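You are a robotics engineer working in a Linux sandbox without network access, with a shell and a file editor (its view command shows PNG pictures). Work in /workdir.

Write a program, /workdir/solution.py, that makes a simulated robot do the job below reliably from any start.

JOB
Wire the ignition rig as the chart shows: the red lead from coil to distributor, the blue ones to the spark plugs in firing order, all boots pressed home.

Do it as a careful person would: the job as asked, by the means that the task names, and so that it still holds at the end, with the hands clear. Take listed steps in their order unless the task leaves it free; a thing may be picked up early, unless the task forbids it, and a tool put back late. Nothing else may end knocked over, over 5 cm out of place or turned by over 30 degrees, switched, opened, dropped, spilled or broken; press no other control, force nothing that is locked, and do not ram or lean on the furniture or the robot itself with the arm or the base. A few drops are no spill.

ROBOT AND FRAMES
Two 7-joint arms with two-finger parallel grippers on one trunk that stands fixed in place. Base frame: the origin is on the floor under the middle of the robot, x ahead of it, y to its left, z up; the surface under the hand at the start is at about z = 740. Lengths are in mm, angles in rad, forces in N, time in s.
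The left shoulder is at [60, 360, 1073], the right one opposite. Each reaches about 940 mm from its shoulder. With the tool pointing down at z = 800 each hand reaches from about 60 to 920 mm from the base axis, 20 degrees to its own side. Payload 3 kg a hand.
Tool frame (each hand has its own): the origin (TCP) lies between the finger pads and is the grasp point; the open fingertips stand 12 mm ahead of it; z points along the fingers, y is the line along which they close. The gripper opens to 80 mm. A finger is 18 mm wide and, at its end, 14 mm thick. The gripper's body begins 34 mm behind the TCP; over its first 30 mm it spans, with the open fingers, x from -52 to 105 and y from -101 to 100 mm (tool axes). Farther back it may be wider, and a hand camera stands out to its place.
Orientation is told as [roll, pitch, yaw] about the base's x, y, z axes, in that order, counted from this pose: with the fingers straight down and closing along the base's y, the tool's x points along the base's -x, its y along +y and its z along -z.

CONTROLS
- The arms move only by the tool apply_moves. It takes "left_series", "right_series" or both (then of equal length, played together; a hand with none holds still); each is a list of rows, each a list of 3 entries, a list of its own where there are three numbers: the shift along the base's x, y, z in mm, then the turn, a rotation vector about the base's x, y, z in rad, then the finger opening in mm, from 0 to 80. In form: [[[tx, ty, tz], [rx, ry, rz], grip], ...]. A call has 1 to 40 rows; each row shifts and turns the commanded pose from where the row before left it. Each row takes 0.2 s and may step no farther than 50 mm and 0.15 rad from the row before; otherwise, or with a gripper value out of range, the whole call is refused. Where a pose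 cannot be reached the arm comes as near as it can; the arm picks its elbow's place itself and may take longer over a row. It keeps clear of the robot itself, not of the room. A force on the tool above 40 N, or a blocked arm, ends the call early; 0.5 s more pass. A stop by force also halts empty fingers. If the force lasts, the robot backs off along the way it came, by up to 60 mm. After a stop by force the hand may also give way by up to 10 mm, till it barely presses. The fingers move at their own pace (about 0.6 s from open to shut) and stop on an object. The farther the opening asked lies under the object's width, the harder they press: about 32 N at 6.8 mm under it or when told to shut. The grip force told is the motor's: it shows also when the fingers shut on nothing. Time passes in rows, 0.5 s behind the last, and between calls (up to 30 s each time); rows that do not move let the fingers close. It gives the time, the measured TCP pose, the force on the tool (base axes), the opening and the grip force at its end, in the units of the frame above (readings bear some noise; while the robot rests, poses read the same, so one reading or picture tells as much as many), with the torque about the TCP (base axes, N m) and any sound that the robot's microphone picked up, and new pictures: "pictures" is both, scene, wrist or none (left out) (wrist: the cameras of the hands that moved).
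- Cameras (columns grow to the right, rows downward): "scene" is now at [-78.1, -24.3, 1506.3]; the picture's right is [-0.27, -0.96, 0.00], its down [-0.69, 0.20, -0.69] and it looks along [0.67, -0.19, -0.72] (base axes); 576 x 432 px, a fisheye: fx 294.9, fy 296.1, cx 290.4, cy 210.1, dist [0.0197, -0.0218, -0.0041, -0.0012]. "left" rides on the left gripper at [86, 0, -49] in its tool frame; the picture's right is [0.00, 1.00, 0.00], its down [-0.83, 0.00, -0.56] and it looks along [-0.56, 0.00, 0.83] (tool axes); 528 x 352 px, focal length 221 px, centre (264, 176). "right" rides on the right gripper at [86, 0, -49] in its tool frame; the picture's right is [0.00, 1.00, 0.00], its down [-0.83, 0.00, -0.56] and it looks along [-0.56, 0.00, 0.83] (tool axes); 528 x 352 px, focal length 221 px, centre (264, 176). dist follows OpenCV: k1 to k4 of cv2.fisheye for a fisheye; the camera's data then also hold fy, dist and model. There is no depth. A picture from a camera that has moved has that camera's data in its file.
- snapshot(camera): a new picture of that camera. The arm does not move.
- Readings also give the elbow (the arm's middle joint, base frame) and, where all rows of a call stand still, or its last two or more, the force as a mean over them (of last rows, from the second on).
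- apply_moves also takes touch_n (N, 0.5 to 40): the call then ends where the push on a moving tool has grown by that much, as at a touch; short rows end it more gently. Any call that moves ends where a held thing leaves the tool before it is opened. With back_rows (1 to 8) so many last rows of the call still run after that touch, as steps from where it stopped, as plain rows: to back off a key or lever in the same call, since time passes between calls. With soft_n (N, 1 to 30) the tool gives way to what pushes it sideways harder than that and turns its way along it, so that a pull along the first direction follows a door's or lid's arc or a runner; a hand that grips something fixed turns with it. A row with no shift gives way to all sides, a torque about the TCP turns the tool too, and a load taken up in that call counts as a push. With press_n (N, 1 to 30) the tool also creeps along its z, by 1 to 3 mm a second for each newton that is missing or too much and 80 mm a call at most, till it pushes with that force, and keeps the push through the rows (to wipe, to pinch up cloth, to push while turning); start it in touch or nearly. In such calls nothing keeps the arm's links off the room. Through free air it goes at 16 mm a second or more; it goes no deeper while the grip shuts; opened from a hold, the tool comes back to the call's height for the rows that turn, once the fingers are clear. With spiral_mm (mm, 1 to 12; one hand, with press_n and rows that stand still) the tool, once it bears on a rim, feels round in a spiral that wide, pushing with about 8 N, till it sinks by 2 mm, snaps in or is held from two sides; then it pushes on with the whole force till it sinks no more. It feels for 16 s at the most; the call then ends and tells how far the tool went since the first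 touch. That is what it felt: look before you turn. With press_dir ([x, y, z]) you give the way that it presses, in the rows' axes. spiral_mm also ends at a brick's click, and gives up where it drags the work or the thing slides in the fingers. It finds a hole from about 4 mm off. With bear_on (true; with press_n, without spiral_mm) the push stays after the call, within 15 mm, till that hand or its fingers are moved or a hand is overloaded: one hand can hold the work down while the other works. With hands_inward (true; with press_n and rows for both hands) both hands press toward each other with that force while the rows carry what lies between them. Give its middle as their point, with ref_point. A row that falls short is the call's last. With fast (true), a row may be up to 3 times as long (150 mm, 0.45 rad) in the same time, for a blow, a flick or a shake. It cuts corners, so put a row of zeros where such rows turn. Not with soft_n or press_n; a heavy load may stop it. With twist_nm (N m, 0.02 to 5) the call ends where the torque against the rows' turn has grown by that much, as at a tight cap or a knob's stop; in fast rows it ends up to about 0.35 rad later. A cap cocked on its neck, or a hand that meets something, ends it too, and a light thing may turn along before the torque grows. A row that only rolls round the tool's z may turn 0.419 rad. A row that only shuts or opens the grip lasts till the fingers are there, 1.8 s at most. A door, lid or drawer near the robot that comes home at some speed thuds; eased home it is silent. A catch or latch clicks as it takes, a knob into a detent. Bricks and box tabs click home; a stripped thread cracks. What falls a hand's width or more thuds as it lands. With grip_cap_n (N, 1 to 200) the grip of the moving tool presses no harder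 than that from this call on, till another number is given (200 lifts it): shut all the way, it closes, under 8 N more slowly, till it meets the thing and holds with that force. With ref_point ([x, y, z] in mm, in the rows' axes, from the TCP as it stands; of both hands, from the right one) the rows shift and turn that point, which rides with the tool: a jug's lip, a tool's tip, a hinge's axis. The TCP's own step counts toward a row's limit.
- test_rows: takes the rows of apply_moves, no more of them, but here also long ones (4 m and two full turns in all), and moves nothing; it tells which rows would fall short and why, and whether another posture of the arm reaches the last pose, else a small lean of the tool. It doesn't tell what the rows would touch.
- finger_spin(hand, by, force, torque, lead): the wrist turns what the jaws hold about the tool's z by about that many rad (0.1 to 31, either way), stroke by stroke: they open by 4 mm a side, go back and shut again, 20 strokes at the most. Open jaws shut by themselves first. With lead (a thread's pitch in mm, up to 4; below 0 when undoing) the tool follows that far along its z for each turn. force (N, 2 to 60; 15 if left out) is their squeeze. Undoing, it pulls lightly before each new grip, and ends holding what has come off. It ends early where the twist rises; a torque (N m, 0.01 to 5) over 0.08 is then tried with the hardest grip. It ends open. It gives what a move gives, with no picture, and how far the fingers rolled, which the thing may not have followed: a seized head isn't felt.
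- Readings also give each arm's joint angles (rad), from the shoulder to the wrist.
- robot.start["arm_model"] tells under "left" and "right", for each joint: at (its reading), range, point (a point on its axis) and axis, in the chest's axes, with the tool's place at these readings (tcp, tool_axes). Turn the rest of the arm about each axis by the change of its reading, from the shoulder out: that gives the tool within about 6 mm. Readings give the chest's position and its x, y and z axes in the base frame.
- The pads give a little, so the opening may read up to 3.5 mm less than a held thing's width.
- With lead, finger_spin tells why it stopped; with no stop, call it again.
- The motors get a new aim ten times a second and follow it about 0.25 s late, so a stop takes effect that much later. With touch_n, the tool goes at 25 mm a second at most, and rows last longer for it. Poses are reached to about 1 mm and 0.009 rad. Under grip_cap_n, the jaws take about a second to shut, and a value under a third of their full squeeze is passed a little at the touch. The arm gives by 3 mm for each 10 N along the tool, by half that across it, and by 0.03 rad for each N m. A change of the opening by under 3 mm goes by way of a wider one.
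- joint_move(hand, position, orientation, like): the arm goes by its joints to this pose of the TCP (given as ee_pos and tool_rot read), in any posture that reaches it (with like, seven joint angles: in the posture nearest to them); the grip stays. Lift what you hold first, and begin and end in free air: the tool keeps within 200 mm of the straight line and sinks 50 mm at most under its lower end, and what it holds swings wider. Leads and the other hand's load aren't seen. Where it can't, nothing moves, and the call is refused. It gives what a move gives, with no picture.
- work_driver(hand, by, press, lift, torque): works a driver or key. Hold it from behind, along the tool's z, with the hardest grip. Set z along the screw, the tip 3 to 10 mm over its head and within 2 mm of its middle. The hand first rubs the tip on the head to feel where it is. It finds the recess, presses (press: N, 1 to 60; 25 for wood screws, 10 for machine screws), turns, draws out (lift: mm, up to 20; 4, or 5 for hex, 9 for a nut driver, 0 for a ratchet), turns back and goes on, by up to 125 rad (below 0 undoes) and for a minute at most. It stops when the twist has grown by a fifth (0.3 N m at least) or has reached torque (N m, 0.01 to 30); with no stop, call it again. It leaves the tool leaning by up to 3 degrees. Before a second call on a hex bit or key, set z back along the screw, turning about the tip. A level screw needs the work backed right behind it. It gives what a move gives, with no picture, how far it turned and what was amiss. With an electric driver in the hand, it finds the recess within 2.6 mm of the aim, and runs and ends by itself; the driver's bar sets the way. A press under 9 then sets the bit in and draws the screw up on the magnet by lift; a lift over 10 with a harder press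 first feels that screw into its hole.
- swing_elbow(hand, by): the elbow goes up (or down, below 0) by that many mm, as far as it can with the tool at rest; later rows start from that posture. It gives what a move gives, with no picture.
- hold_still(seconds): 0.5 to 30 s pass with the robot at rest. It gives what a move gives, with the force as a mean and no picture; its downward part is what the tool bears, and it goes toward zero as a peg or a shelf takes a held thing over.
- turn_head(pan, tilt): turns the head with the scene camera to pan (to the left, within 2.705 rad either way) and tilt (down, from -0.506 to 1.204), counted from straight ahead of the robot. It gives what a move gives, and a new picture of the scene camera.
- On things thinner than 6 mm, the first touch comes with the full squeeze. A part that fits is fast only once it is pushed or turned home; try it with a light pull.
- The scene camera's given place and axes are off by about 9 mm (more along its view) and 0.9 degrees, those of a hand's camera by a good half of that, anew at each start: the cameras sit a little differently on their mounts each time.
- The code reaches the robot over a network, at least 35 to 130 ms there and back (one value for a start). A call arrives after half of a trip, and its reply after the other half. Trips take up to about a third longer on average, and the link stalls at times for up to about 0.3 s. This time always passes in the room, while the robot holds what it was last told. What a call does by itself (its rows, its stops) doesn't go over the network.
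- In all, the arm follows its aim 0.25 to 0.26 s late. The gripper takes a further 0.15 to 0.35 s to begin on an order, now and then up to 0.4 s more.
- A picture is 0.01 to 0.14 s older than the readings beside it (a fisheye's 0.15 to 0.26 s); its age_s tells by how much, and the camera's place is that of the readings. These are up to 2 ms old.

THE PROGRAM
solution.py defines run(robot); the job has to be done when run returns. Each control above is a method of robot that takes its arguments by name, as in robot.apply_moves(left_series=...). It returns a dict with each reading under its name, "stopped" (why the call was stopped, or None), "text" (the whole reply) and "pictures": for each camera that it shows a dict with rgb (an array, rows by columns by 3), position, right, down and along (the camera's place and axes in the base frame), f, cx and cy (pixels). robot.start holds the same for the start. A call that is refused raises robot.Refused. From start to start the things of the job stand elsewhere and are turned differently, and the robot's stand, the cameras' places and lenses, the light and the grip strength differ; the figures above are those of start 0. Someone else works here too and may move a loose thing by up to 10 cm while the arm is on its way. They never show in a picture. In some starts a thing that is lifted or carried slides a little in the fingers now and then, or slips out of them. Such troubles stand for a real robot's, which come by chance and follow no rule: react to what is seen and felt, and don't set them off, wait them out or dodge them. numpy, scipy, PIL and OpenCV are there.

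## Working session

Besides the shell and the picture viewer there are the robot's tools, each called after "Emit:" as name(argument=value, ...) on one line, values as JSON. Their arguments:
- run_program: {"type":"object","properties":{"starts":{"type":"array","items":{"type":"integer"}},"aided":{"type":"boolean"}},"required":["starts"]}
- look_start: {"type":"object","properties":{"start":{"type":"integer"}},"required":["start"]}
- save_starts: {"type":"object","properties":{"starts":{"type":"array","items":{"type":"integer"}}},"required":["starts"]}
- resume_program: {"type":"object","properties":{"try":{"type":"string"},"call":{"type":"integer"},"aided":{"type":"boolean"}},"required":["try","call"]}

Start 0 reads:
time_s: 0.0
left_ee_pos: [648.6, 43.0, 1117.9]
left_tool_rot: [0.0, 0.0, 0.0]
left_force: [0.1, 0.1, -0.7]
left_wrist_torque: [0.01, 0.0, -0.03]
left_width: 80.3
left_grip_force: 0.0
left_joint angles: [0.452, 0.36, 0.052, 1.461, -0.019, 1.321, 0.504]
left_elbow: [226.8, 272.7, 1338.2]
right_ee_pos: [370.6, -357.3, 1030.5]
right_tool_rot: [0.0, 0.0, 0.0]
right_force: [-0.2, -0.2, 0.1]
right_wrist_torque: [-0.01, 0.0, -0.02]
right_width: 79.9
right_grip_force: 0.2
right_joint angles: [-0.068, -0.733, 0.077, 2.84, 0.059, 1.035, -0.042]
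right_elbow: [-88.0, -342.4, 1363.1]
chest position: [0.1, 0.1, 1073.2]
chest axes: [[1.0, 0.0004, 0.0], [-0.0004, 1.0, 0.0], [0.0, 0.0, 1.0]]
head pan, tilt: [-0.276, 0.805]
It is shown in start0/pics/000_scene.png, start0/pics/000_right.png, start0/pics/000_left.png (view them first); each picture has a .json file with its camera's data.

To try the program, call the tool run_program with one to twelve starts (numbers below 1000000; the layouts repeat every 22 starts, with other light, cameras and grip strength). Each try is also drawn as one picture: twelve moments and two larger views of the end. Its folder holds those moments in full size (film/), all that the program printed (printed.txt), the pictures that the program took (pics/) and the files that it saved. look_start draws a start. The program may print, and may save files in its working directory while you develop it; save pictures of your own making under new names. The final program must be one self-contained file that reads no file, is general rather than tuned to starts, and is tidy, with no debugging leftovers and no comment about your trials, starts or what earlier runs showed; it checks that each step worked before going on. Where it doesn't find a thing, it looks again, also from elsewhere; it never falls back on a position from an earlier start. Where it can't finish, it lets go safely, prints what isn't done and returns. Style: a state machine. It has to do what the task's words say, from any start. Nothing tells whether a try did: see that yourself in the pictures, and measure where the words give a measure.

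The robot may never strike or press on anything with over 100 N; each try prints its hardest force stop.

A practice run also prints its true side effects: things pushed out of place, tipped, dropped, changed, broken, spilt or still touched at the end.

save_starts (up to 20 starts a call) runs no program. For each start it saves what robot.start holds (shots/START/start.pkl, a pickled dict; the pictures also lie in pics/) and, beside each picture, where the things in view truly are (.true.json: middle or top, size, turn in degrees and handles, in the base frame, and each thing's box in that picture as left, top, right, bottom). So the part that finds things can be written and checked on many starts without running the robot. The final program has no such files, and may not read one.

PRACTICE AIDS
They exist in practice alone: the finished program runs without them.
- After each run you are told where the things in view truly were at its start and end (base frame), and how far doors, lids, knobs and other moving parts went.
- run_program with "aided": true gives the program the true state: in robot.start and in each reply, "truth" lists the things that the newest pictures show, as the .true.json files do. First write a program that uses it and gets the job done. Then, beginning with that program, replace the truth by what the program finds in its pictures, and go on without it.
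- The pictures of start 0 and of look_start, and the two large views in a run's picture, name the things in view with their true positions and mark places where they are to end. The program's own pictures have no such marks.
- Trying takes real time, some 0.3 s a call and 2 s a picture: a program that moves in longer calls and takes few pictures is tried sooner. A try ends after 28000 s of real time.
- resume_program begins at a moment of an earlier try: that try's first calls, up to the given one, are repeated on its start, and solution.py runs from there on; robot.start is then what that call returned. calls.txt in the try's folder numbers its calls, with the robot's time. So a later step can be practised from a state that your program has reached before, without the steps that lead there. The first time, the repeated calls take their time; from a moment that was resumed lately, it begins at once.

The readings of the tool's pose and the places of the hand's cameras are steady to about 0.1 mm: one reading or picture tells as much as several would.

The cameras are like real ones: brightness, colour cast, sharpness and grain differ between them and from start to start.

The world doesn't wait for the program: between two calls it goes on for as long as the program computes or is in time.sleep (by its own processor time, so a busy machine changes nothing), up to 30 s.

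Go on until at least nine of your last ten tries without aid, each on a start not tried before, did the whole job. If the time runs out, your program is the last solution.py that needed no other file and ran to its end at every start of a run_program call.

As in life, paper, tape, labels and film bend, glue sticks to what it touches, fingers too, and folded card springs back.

```bash
cd /workdir; ls -laR . | head -50; cat start0/pics/*.json; nproc; free -g; python3 -c "import cv2, scipy, numpy; print(cv2.__version__, scipy.__version__, numpy.__version__)"; pip list 2>/dev/null
```

```text
.:
total 16
drwxr-xr-x  4 agent agent 4096 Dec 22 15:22 .
drwxr-xr-x 22 root  root  4096 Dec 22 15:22 ..
drwxr-xr-x  2 agent agent 4096 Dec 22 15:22 pics
drwxr-xr-x  3 agent agent 4096 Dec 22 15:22 start0

./pics:
total 8
drwxr-xr-x 2 agent agent 4096 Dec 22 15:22 .
drwxr-xr-x 4 agent agent 4096 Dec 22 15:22 ..

./start0:
total 12
drwxr-xr-x 3 agent agent 4096 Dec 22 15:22 .
drwxr-xr-x 4 agent agent 4096 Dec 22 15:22 ..
drwxr-xr-x 2 agent agent 4096 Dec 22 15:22 pics

./start0/pics:
total 884
drwxr-xr-x 2 agent agent   4096 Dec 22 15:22 .
drwxr-xr-x 3 agent agent   4096 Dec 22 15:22 ..
-rw-r--r-- 1 agent agent    193 Jan  1  1970 000_left.json
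-rw-r--r-- 1 agent agent 259869 Jan  1  1970 000_left.png
-rw-r--r-- 1 agent agent    195 Jan  1  1970 000_right.json
-rw-r--r-- 1 agent agent 269573 Jan  1  1970 000_right.png
-rw-r--r-- 1 agent agent    275 Jan  1  1970 000_scene.json
-rw-r--r-- 1 agent agent 350137 Jan  1  1970 000_scene.png
{"position": [562.7, 43.2, 1167.7], "right": [-0.0016, 1.0, -0.0007], "down": [0.8283, 0.0017, 0.5603], "along": [0.5603, 0.0003, -0.8283], "f": 220.8, "cx": 264.0, "cy": 176.0, "age_s": 0.104}{"position": [285.2, -356.5, 1080.0], "right": [-0.0018, 1.0, -0.0011], "down": [0.8283, 0.0022, 0.5603], "along": [0.5603, 0.0001, -0.8283], "f": 220.8, "cx": 264.0, "cy": 176.0, "age_s": 0.111}{"position": [-78.1, -24.3, 1506.3], "right": [-0.2717, -0.9624, 0.0], "down": [-0.6937, 0.1959, -0.6931], "along": [0.6671, -0.1884, -0.7208], "f": 294.9, "cx": 290.4, "cy": 210.1, "fy": 296.1, "dist": [0.0197, -0.0218, -0.0041, -0.0012], "model": "fisheye", "age_s": 0.218}2
               total        used        free      shared  buff/cache   available
Mem:               3           0           3           0           0           3
Swap:              0           0           0
4.12.0 1.16.1 2.3.5
```

View /workdir/start0/pics/000_scene.png

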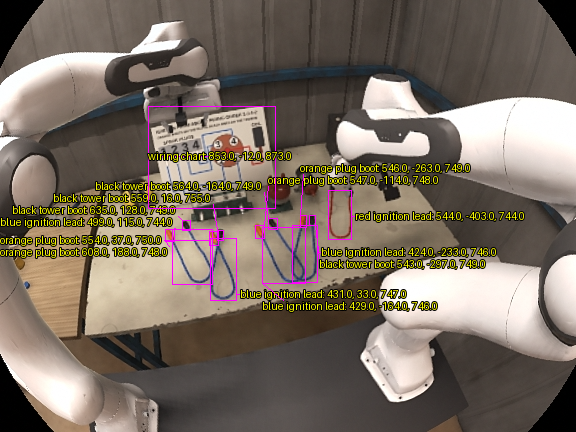

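View /workdir/start0/pics/000_right.png

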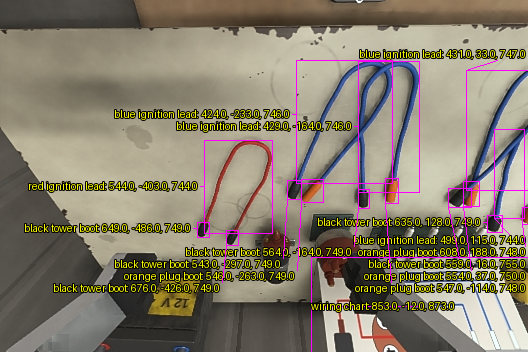

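View /workdir/start0/pics/000_left.png

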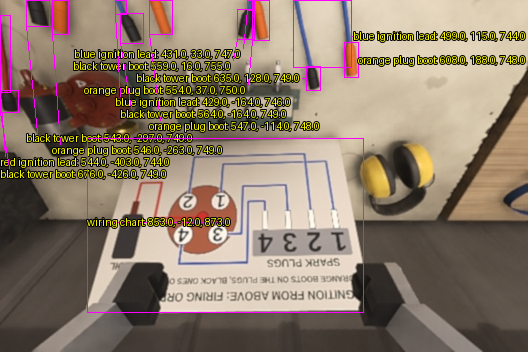

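Emit:
save_starts(starts=[0,1,2,3,4,5,6,7,8,9,10,11,12,13,14,15,16,17,18,19])

```text
shots/0: start.pkl, pics/000_scene.true.json, pics/000_right.true.json, pics/000_left.true.json
shots/1: start.pkl, pics/000_scene.true.json, pics/000_right.true.json, pics/000_left.true.json
shots/2: start.pkl, pics/000_scene.true.json, pics/000_right.true.json, pics/000_left.true.json
shots/3: start.pkl, pics/000_scene.true.json, pics/000_right.true.json, pics/000_left.true.json
shots/4: start.pkl, pics/000_scene.true.json, pics/000_right.true.json, pics/000_left.true.json
shots/5: start.pkl, pics/000_scene.true.json, pics/000_right.true.json, pics/000_left.true.json
shots/6: start.pkl, pics/000_scene.true.json, pics/000_right.true.json, pics/000_left.true.json
shots/7: start.pkl, pics/000_scene.true.json, pics/000_right.true.json, pics/000_left.true.json
shots/8: start.pkl, pics/000_scene.true.json, pics/000_right.true.json, pics/000_left.true.json
shots/9: start.pkl, pics/000_scene.true.json, pics/000_right.true.json, pics/000_left.true.json
shots/10: start.pkl, pics/000_scene.true.json, pics/000_right.true.json, pics/000_left.true.json
shots/11: start.pkl, pics/000_scene.true.json, pics/000_right.true.json, pics/000_left.true.json
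shots/12: start.pkl, pics/000_scene.true.json, pics/000_right.true.json, pics/000_left.true.json
shots/13: start.pkl, pics/000_scene.true.json, pics/000_right.true.json, pics/000_left.true.json
shots/14: start.pkl, pics/000_scene.true.json, pics/000_right.true.json, pics/000_left.true.json
shots/15: start.pkl, pics/000_scene.true.json, pics/000_right.true.json, pics/000_left.true.json
shots/16: start.pkl, pics/000_scene.true.json, pics/000_right.true.json, pics/000_left.true.json
shots/17: start.pkl, pics/000_scene.true.json, pics/000_right.true.json, pics/000_left.true.json
shots/18: start.pkl, pics/000_scene.true.json, pics/000_right.true.json, pics/000_left.true.json
shots/19: start.pkl, pics/000_scene.true.json, pics/000_right.true.json, pics/000_left.true.json
```

Emit:
look_start(start=0)

```text
time_s: 0.0
left_ee_pos: [648.6, 43.0, 1117.9]
left_tool_rot: [0.0, 0.0, 0.0]
left_force: [0.1, 0.1, -0.7]
left_wrist_torque: [0.01, 0.0, -0.03]
left_width: 80.3
left_grip_force: 0.0
left_joint angles: [0.452, 0.36, 0.052, 1.461, -0.019, 1.321, 0.504]
left_elbow: [226.8, 272.7, 1338.2]
right_ee_pos: [370.6, -357.3, 1030.5]
right_tool_rot: [0.0, 0.0, 0.0]
right_force: [-0.2, -0.2, 0.1]
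right_wrist_torque: [-0.01, 0.0, -0.02]
right_width: 79.9
right_grip_force: 0.2
right_joint angles: [-0.068, -0.733, 0.077, 2.84, 0.059, 1.035, -0.042]
right_elbow: [-88.0, -342.4, 1363.1]
chest position: [0.1, 0.1, 1073.2]
chest axes: [[1.0, 0.0004, 0.0], [-0.0004, 1.0, 0.0], [0.0, 0.0, 1.0]]
head pan, tilt: [-0.276, 0.805]
pictures: runs/002_start0/pics/000_scene.png, runs/002_start0/pics/000_right.png, runs/002_start0/pics/000_left.png
```

```bash
cd /workdir; ls -R shots/0 runs; for c in scene left right; do cat shots/0/pics/000_$c.true.json; echo; echo; done; python3 -c "
import pickle
d=pickle.load(open('shots/0/start.pkl','rb'))
for k,v in d.items():
    if k=='pictures':
        for c,p in v.items(): print(c,{a:(b.shape if a=='rgb' else b) for a,b in p.items()})
    else: print(k,repr(v))
"
```

```text
runs:
002_start0

runs/002_start0:
pics

runs/002_start0/pics:
000_left.json
000_left.png
000_right.json
000_right.png
000_scene.json
000_scene.png

shots/0:
pics
start.pkl

shots/0/pics:
000_left.json
000_left.png
000_left.true.json
000_right.json
000_right.png
000_right.true.json
000_scene.json
000_scene.png
000_scene.true.json
{"time_s": 0.0, "things": [{"name": "blue ignition lead", "centre": [499.0, 115.0, 744.0], "corners": [[407.0, 111.0, 744.0], [423.0, 68.0, 744.0], [620.0, 123.0, 749.0], [586.0, 181.0, 748.0]], "top_z": 749.0, "box": [172, 229, 212, 284]}, {"name": "black tower boot", "centre": [635.0, 128.0, 749.0], "size": [19.0, 18.0, 36.0], "yaw": -71.0, "tilt": 90, "foot_top_z": [740.0, 758.0], "box": [182, 220, 190, 230]}, {"name": "orange plug boot", "centre": [608.0, 188.0, 748.0], "size": [17.0, 16.0, 50.0], "yaw": -71.0, "tilt": 90, "foot_top_z": [740.0, 756.0], "box": [165, 229, 174, 241]}, {"name": "blue ignition lead", "centre": [431.0, 33.0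, 747.0], "corners": [[345.0, 58.0, 744.0], [343.0, 13.0, 744.0], [544.0, 21.0, 753.0], [544.0, 21.0, 753.0]], "top_z": 754.0, "box": [210, 238, 236, 300]}, {"name": "black tower boot", "centre": [559.0, 16.0, 755.0], "size": [19.0, 18.0, 36.0], "yaw": 72.0, "tilt": 94, "foot_top_z": [744.0, 765.0], "box": [217, 230, 223, 240]}, {"name": "orange plug boot", "centre": [554.0, 37.0, 750.0], "size": [17.0, 16.0, 50.0], "yaw": 103.0, "tilt": 96, "foot_top_z": [739.0, 760.0], "box": [209, 231, 218, 245]}, {"name": "blue ignition lead", "centre": [429.0, -164.0, 746.0], "corners": [[337.0, -156.0, 750.0], [347.0, -200.0, 750.0], [549.0, -167.0, 749.0], [524.0, -117.0, 748.0]], "top_z": 751.0, "box": [262, 227, 305, 283]}, {"name": "black tower boot", "centre": [564.0, -164.0, 749.0], "size": [19.0, 18.0, 36.0], "yaw": -77.0, "tilt": 90, "foot_top_z": [740.0, 758.0], "box": [268, 218, 277, 229]}, {"name": "orange plug boot", "centre": [547.0, -114.0, 748.0], "size": [17.0, 16.0, 50.0], "yaw": -81.0, "tilt": 90, "foot_top_z": [740.0, 756.0], "box": [255, 225, 264, 238]}, {"name": "blue ignition lead", "centre": [424.0, -233.0, 746.0], "corners": [[335.0, -221.0, 743.0], [527.0, -292.0, 749.0], [526.0, -253.0, 750.0], [351.0, -178.0, 745.0]], "top_z": 751.0, "box": [292, 225, 317, 282]}, {"name": "black tower boot", "centre": [543.0, -297.0, 749.0], "size": [19.0, 18.0, 36.0], "yaw": -106.0, "tilt": 90, "foot_top_z": [740.0, 758.0], "box": [309, 215, 315, 225]}, {"name": "orange plug boot", "centre": [546.0, -263.0, 749.0], "size": [17.0, 16.0, 50.0], "yaw": -118.0, "tilt": 87, "foot_top_z": [740.0, 759.0], "box": [300, 215, 306, 227]}, {"name": "red ignition lead", "centre": [544.0, -403.0, 744.0], "corners": [[450.0, -387.0, 744.0], [634.0, -479.0, 749.0], [661.0, -419.0, 749.0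], [469.0, -345.0, 744.0]], "top_z": 749.0, "box": [328, 190, 351, 239]}, {"name": "black tower boot", "centre": [649.0, -486.0, 749.0], "size": [19.0, 18.0, 36.0], "yaw": -114.0, "tilt": 90, "foot_top_z": [740.0, 758.0]}, {"name": "black tower boot", "centre": [676.0, -426.0, 749.0], "size": [19.0, 18.0, 36.0], "yaw": -114.0, "tilt": 90, "foot_top_z": [740.0, 758.0]}, {"name": "wiring chart", "centre": [853.0, -12.0, 873.0], "size": [420.0, 193.0, 265.0], "yaw": -88.0, "tilt": 0, "foot_top_z": [740.0, 1005.0], "box": [148, 106, 275, 208]}]}

{"time_s": 0.0, "things": [{"name": "blue ignition lead", "centre": [499.0, 115.0, 744.0], "corners": [[407.0, 111.0, 744.0], [423.0, 68.0, 744.0], [620.0, 123.0, 749.0], [586.0, 181.0, 748.0]], "top_z": 749.0, "box": [293, 0, 351, 67]}, {"name": "black tower boot", "centre": [635.0, 128.0, 749.0], "size": [19.0, 18.0, 36.0], "yaw": -71.0, "tilt": 90, "foot_top_z": [740.0, 758.0], "box": [306, 66, 320, 90]}, {"name": "orange plug boot", "centre": [608.0, 188.0, 748.0], "size": [17.0, 16.0, 50.0], "yaw": -71.0, "tilt": 90, "foot_top_z": [740.0, 756.0], "box": [344, 42, 358, 77]}, {"name": "blue ignition lead", "centre": [431.0, 33.0, 747.0], "corners": [[345.0, 58.0, 744.0], [343.0, 13.0, 744.0], [544.0, 21.0, 753.0], [544.0, 21.0, 753.0]], "top_z": 754.0, "box": [247, 0, 254, 10]}, {"name": "black tower boot", "centre": [559.0, 16.0, 755.0], "size": [19.0, 18.0, 36.0], "yaw": 72.0, "tilt": 94, "foot_top_z": [744.0, 765.0], "box": [237, 9, 254, 39]}, {"name": "orange plug boot", "centre": [554.0, 37.0, 750.0], "size": [17.0, 16.0, 50.0], "yaw": 103.0, "tilt": 96, "foot_top_z": [739.0, 760.0], "box": [252, 0, 269, 40]}, {"name": "blue ignition lead", "centre": [429.0, -164.0, 746.0], "corners": [[337.0, -156.0, 750.0], [347.0, -200.0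, 750.0], [549.0, -167.0, 749.0], [524.0, -117.0, 748.0]], "top_z": 751.0, "box": [115, 0, 126, 14]}, {"name": "black tower boot", "centre": [564.0, -164.0, 749.0], "size": [19.0, 18.0, 36.0], "yaw": -77.0, "tilt": 90, "foot_top_z": [740.0, 758.0], "box": [120, 13, 143, 43]}, {"name": "orange plug boot", "centre": [547.0, -114.0, 748.0], "size": [17.0, 16.0, 50.0], "yaw": -81.0, "tilt": 90, "foot_top_z": [740.0, 756.0], "box": [149, 0, 172, 34]}, {"name": "blue ignition lead", "centre": [424.0, -233.0, 746.0], "corners": [[335.0, -221.0, 743.0], [527.0, -292.0, 749.0], [526.0, -253.0, 750.0], [351.0, -178.0, 745.0]], "top_z": 751.0}, {"name": "black tower boot", "centre": [543.0, -297.0, 749.0], "size": [19.0, 18.0, 36.0], "yaw": -106.0, "tilt": 90, "foot_top_z": [740.0, 758.0], "box": [26, 0, 49, 26]}, {"name": "orange plug boot", "centre": [546.0, -263.0, 749.0], "size": [17.0, 16.0, 50.0], "yaw": -118.0, "tilt": 87, "foot_top_z": [740.0, 759.0], "box": [52, 0, 68, 34]}, {"name": "red ignition lead", "centre": [544.0, -403.0, 744.0], "corners": [[450.0, -387.0, 744.0], [634.0, -479.0, 749.0], [661.0, -419.0, 749.0], [469.0, -345.0, 744.0]], "top_z": 749.0, "box": [0, 15, 10, 92]}, {"name": "black tower boot", "centre": [649.0, -486.0, 749.0], "size": [19.0, 18.0, 36.0], "yaw": -114.0, "tilt": 90, "foot_top_z": [740.0, 758.0]}, {"name": "black tower boot", "centre": [676.0, -426.0, 749.0], "size": [19.0, 18.0, 36.0], "yaw": -114.0, "tilt": 90, "foot_top_z": [740.0, 758.0], "box": [0, 90, 18, 112]}, {"name": "wiring chart", "centre": [853.0, -12.0, 873.0], "size": [420.0, 193.0, 265.0], "yaw": -88.0, "tilt": 0, "foot_top_z": [740.0, 1005.0], "box": [87, 138, 363, 312]}]}

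{"time_s": 0.0, "things": [{"name": "blue ignition lead", "centre": [499.0, 115.0, 744.0], "corners": [[407.0, 111.0, 744.0], [423.0, 68.0, 744.0], [620.0, 123.0, 749.0], [586.0, 181.0, 748.0]], "top_z": 749.0, "box": [494, 129, 524, 218]}, {"name": "black tower boot", "centre": [635.0, 128.0, 749.0], "size": [19.0, 18.0, 36.0], "yaw": -71.0, "tilt": 90, "foot_top_z": [740.0, 758.0], "box": [487, 215, 502, 232]}, {"name": "orange plug boot", "centre": [608.0, 188.0, 748.0], "size": [17.0, 16.0, 50.0], "yaw": -71.0, "tilt": 90, "foot_top_z": [740.0, 756.0], "box": [522, 207, 528, 224]}, {"name": "blue ignition lead", "centre": [431.0, 33.0, 747.0], "corners": [[345.0, 58.0, 744.0], [343.0, 13.0, 744.0], [544.0, 21.0, 753.0], [544.0, 21.0, 753.0]], "top_z": 754.0, "box": [466, 70, 528, 190]}, {"name": "black tower boot", "centre": [559.0, 16.0, 755.0], "size": [19.0, 18.0, 36.0], "yaw": 72.0, "tilt": 94, "foot_top_z": [744.0, 765.0], "box": [448, 188, 471, 207]}, {"name": "orange plug boot", "centre": [554.0, 37.0, 750.0], "size": [17.0, 16.0, 50.0], "yaw": 103.0, "tilt": 96, "foot_top_z": [739.0, 760.0], "box": [463, 181, 479, 206]}, {"name": "blue ignition lead", "centre": [429.0, -164.0, 746.0], "corners": [[337.0, -156.0, 750.0], [347.0, -200.0, 750.0], [549.0, -167.0, 749.0], [524.0, -117.0, 748.0]], "top_z": 751.0, "box": [358, 61, 419, 192]}, {"name": "black tower boot", "centre": [564.0, -164.0, 749.0], "size": [19.0, 18.0, 36.0], "yaw": -77.0, "tilt": 90, "foot_top_z": [740.0, 758.0], "box": [358, 189, 369, 208]}, {"name": "orange plug boot", "centre": [547.0, -114.0, 748.0], "size": [17.0, 16.0, 50.0], "yaw": -81.0, "tilt": 90, "foot_top_z": [740.0, 756.0], "box": [385, 178, 398, 203]}, {"name": "blue ignition lead", "centre": [424.0, -233.0, 746.0], "corners": [[335.0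, -221.0, 743.0], [527.0, -292.0, 749.0], [526.0, -253.0, 750.0], [351.0, -178.0, 745.0]], "top_z": 751.0, "box": [296, 60, 392, 183]}, {"name": "black tower boot", "centre": [543.0, -297.0, 749.0], "size": [19.0, 18.0, 36.0], "yaw": -106.0, "tilt": 90, "foot_top_z": [740.0, 758.0], "box": [287, 180, 301, 199]}, {"name": "orange plug boot", "centre": [546.0, -263.0, 749.0], "size": [17.0, 16.0, 50.0], "yaw": -118.0, "tilt": 87, "foot_top_z": [740.0, 759.0], "box": [301, 179, 323, 202]}, {"name": "red ignition lead", "centre": [544.0, -403.0, 744.0], "corners": [[450.0, -387.0, 744.0], [634.0, -479.0, 749.0], [661.0, -419.0, 749.0], [469.0, -345.0, 744.0]], "top_z": 749.0, "box": [204, 140, 272, 233]}, {"name": "black tower boot", "centre": [649.0, -486.0, 749.0], "size": [19.0, 18.0, 36.0], "yaw": -114.0, "tilt": 90, "foot_top_z": [740.0, 758.0], "box": [197, 222, 209, 237]}, {"name": "black tower boot", "centre": [676.0, -426.0, 749.0], "size": [19.0, 18.0, 36.0], "yaw": -114.0, "tilt": 90, "foot_top_z": [740.0, 758.0], "box": [226, 230, 238, 245]}, {"name": "wiring chart", "centre": [853.0, -12.0, 873.0], "size": [420.0, 193.0, 265.0], "yaw": -88.0, "tilt": 0, "foot_top_z": [740.0, 1005.0], "box": [311, 257, 528, 352]}]}

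stopped None
text 'time_s: 0.0\nleft_ee_pos: [648.6, 43.0, 1117.9]\nleft_tool_rot: [0.0, 0.0, 0.0]\nleft_force: [0.1, 0.1, -0.7]\nleft_wrist_torque: [0.01, 0.0, -0.03]\nleft_width: 80.3\nleft_grip_force: 0.0\nleft_joint angles: [0.452, 0.36, 0.052, 1.461, -0.019, 1.321, 0.504]\nleft_elbow: [226.8, 272.7, 1338.2]\nright_ee_pos: [370.6, -357.3, 1030.5]\nright_tool_rot: [0.0, 0.0, 0.0]\nright_force: [-0.2, -0.2, 0.1]\nright_wrist_torque: [-0.01, 0.0, -0.02]\nright_width: 79.9\nright_grip_force: 0.2\nright_joint angles: [-0.068, -0.733, 0.077, 2.84, 0.059, 1.035, -0.042]\nright_elbow: [-88.0, -342.4, 1363.1]\nchest position: [0.1, 0.1, 1073.2]\nchest axes: [[1.0, 0.0004, 0.0], [-0.0004, 1.0, 0.0], [0.0, 0.0, 1.0]]\nhead pan, tilt: [-0.276, 0.805]'
time_s 0.0
left_ee_pos [648.6, 43.0, 1117.9]
left_tool_rot [0.0, 0.0, 0.0]
left_force [0.1, 0.1, -0.7]
left_wrist_torque [0.01, 0.0, -0.03]
left_width 80.3
left_grip_force 0.0
left_joint angles [0.452, 0.36, 0.052, 1.461, -0.019, 1.321, 0.504]
left_elbow [226.8, 272.7, 1338.2]
right_ee_pos [370.6, -357.3, 1030.5]
right_tool_rot [0.0, 0.0, 0.0]
right_force [-0.2, -0.2, 0.1]
right_wrist_torque [-0.01, 0.0, -0.02]
right_width 79.9
right_grip_force 0.2
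right_joint angles [-0.068, -0.733, 0.077, 2.84, 0.059, 1.035, -0.042]
right_elbow [-88.0, -342.4, 1363.1]
chest position [0.1, 0.1, 1073.2]
chest axes [[1.0, 0.0004, 0.0], [-0.0004, 1.0, 0.0], [0.0, 0.0, 1.0]]
head pan, tilt [-0.276, 0.805]
scene {'position': array([ -78.1,  -24.3, 1506.3]), 'right': array([-0.2717, -0.9624,  0.    ]), 'down': array([-0.6937,  0.1959, -0.6931]), 'along': array([ 0.6671, -0.1884, -0.7208]), 'f': 294.9, 'cx': 290.4, 'cy': 210.1, 'fy': 296.1, 'dist': array([ 0.0197, -0.0218, -0.0041, -0.0012]), 'model': 'fisheye', 'age_s': 0.218, 'rgb': (432, 576, 3)}
right {'position': array([ 285.2, -356.5, 1080. ]), 'right': array([-0.0018,  1.    , -0.0011]), 'down': array([0.8283, 0.0022, 0.5603]), 'along': array([ 5.603e-01,  1.000e-04, -8.283e-01]), 'f': 220.8, 'cx': 264.0, 'cy': 176.0, 'age_s': 0.111, 'rgb': (352, 528, 3)}
left {'position': array([ 562.7,   43.2, 1167.7]), 'right': array([-1.6e-03,  1.0e+00, -7.0e-04]), 'down': array([0.8283, 0.0017, 0.5603]), 'along': array([ 5.603e-01,  3.000e-04, -8.283e-01]), 'f': 220.8, 'cx': 264.0, 'cy': 176.0, 'age_s': 0.104, 'rgb': (352, 528, 3)}
arm_model {'left': {'at': [0.45187, 0.35919, 0.05166, 1.46154, -0.01885, 1.32121, 0.50527], 'range': [[-2.86234, 2.86234], [-1.72788, 1.72788], [-2.86234, 2.86234], [0.10472, 3.03687], [-2.86234, 2.86234], [-0.57596, 3.12414], [-3.64774, 2.07694]], 'point': [[60.0, 360.0, 0.0], [60.0, 360.0, 0.0], [159.9, 311.5, 295.8], [227.5, 274.0, 266.9], [571.7, 85.5, 252.0], [571.7, 85.5, 252.0], [648.8, 42.9, 145.0]], 'axis': [[0.0, 0.0, -1.0], [0.4366, 0.8996, 0.0], [-0.3163, 0.1535, -0.9362], [0.4796, 0.8773, -0.0182], [-0.8481, 0.4688, 0.2469], [0.4838, 0.8752, 0.0], [-0.0001, 0.0, 1.0]], 'slides': [False, False, False, False, False, False, False], 'tcp': [648.8, 42.9, 45.0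], 'tool_axes': [[-1.0, -0.0003, -0.0001], [-0.0003, 1.0, 0.0], [0.0001, 0.0, -1.0]]}, 'right': {'at': [-0.0672, -0.73251, 0.07679, 2.83913, 0.05969, 1.03428, -0.04102], 'range': [[-2.86234, 2.86234], [-1.72788, 1.72788], [-2.86234, 2.86234], [0.10472, 3.03687], [-2.86234, 2.86234], [-0.57596, 3.12414], [-3.64774, 2.07694]], 'point': [[60.0, -360.0, 0.0], [60.0, -360.0, 0.0], [-150.8, -345.8, 234.9], [-89.4, -343.6, 290.0], [282.6, -353.8, 164.5], [282.6, -353.8, 164.5], [370.6, -357.4, 57.5]], 'axis': [[0.0, 0.0, 1.0], [0.0672, 0.9977, 0.0], [-0.6672, 0.0449, 0.7435], [0.0101, 0.9986, -0.0513], [0.8588, -0.0349, -0.5111], [0.0406, 0.9992, 0.0], [0.0, 0.0, -1.0]], 'slides': [False, False, False, False, False, False, False], 'tcp': [370.6, -357.4, -42.5], 'tool_axes': [[-1.0, -0.0005, 0.0], [-0.0005, 1.0, 0.0], [0.0, 0.0, -1.0]]}}
```

Emit:
save_starts(starts=[20,21,22,23,24,25,26,27,28,29,30,31,32,33,34,35,36,37,38,39])

```text
shots/20: start.pkl, pics/000_scene.true.json, pics/000_right.true.json, pics/000_left.true.json
shots/21: start.pkl, pics/000_scene.true.json, pics/000_right.true.json, pics/000_left.true.json
shots/22: start.pkl, pics/000_scene.true.json, pics/000_right.true.json, pics/000_left.true.json
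shots/23: start.pkl, pics/000_scene.true.json, pics/000_right.true.json, pics/000_left.true.json
shots/24: start.pkl, pics/000_scene.true.json, pics/000_right.true.json, pics/000_left.true.json
shots/25: start.pkl, pics/000_scene.true.json, pics/000_right.true.json, pics/000_left.true.json
shots/26: start.pkl, pics/000_scene.true.json, pics/000_right.true.json, pics/000_left.true.json
shots/27: start.pkl, pics/000_scene.true.json, pics/000_right.true.json, pics/000_left.true.json
shots/28: start.pkl, pics/000_scene.true.json, pics/000_right.true.json, pics/000_left.true.json
shots/29: start.pkl, pics/000_scene.true.json, pics/000_right.true.json, pics/000_left.true.json
shots/30: start.pkl, pics/000_scene.true.json, pics/000_right.true.json, pics/000_left.true.json
shots/31: start.pkl, pics/000_scene.true.json, pics/000_right.true.json, pics/000_left.true.json
shots/32: start.pkl, pics/000_scene.true.json, pics/000_right.true.json, pics/000_left.true.json
shots/33: start.pkl, pics/000_scene.true.json, pics/000_right.true.json, pics/000_left.true.json
shots/34: start.pkl, pics/000_scene.true.json, pics/000_right.true.json, pics/000_left.true.json
shots/35: start.pkl, pics/000_scene.true.json, pics/000_right.true.json, pics/000_left.true.json
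shots/36: start.pkl, pics/000_scene.true.json, pics/000_right.true.json, pics/000_left.true.json
shots/37: start.pkl, pics/000_scene.true.json, pics/000_right.true.json, pics/000_left.true.json
shots/38: start.pkl, pics/000_scene.true.json, pics/000_right.true.json, pics/000_left.true.json
shots/39: start.pkl, pics/000_scene.true.json, pics/000_right.true.json, pics/000_left.true.json
```

```bash
cd /workdir; mkdir -p v; cat > mont.py <<'E'
import cv2,sys,numpy as np
def mont(files,out,cols=3,scale=1,labels=None):
    ims=[]
    for i,f in enumerate(files):
        im=cv2.imread(f) if isinstance(f,str) else f.copy()
        if scale!=1: im=cv2.resize(im,None,fx=scale,fy=scale,interpolation=cv2.INTER_CUBIC)
        if labels: cv2.putText(im,str(labels[i]),(5,18),0,0.6,(0,255,0),2)
        ims.append(im)
    h=max(i.shape[0] for i in ims);w=max(i.shape[1] for i in ims)
    rows=(len(ims)+cols-1)//cols
    M=np.zeros((rows*h,cols*w,3),np.uint8)
    for i,im in enumerate(ims): M[i//cols*h:i//cols*h+im.shape[0],i%cols*w:i%cols*w+im.shape[1]]=im
    cv2.imwrite(out,M)
if __name__=='__main__':
    mont(sys.argv[4:],sys.argv[1],int(sys.argv[2]),float(sys.argv[3]),[f.split('/')[-1][:-4] for f in sys.argv[4:]])
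E
python3 -c "
from mont import *
for c in ['scene','left','right']:
  for k in range(2):
    r=range(k*12,k*12+12)
    mont([f'shots/{i}/pics/000_{c}.png' for i in r],f'v/{c}{k}.png',3,1,list(r))
mont(['shots/0/pics/000_scene.png'],'v/a.png',1,3)
mont(['shots/0/pics/000_left.png','shots/0/pics/000_right.png'],'v/b.png',1,2.5)
"
```

```text
(no output)
```

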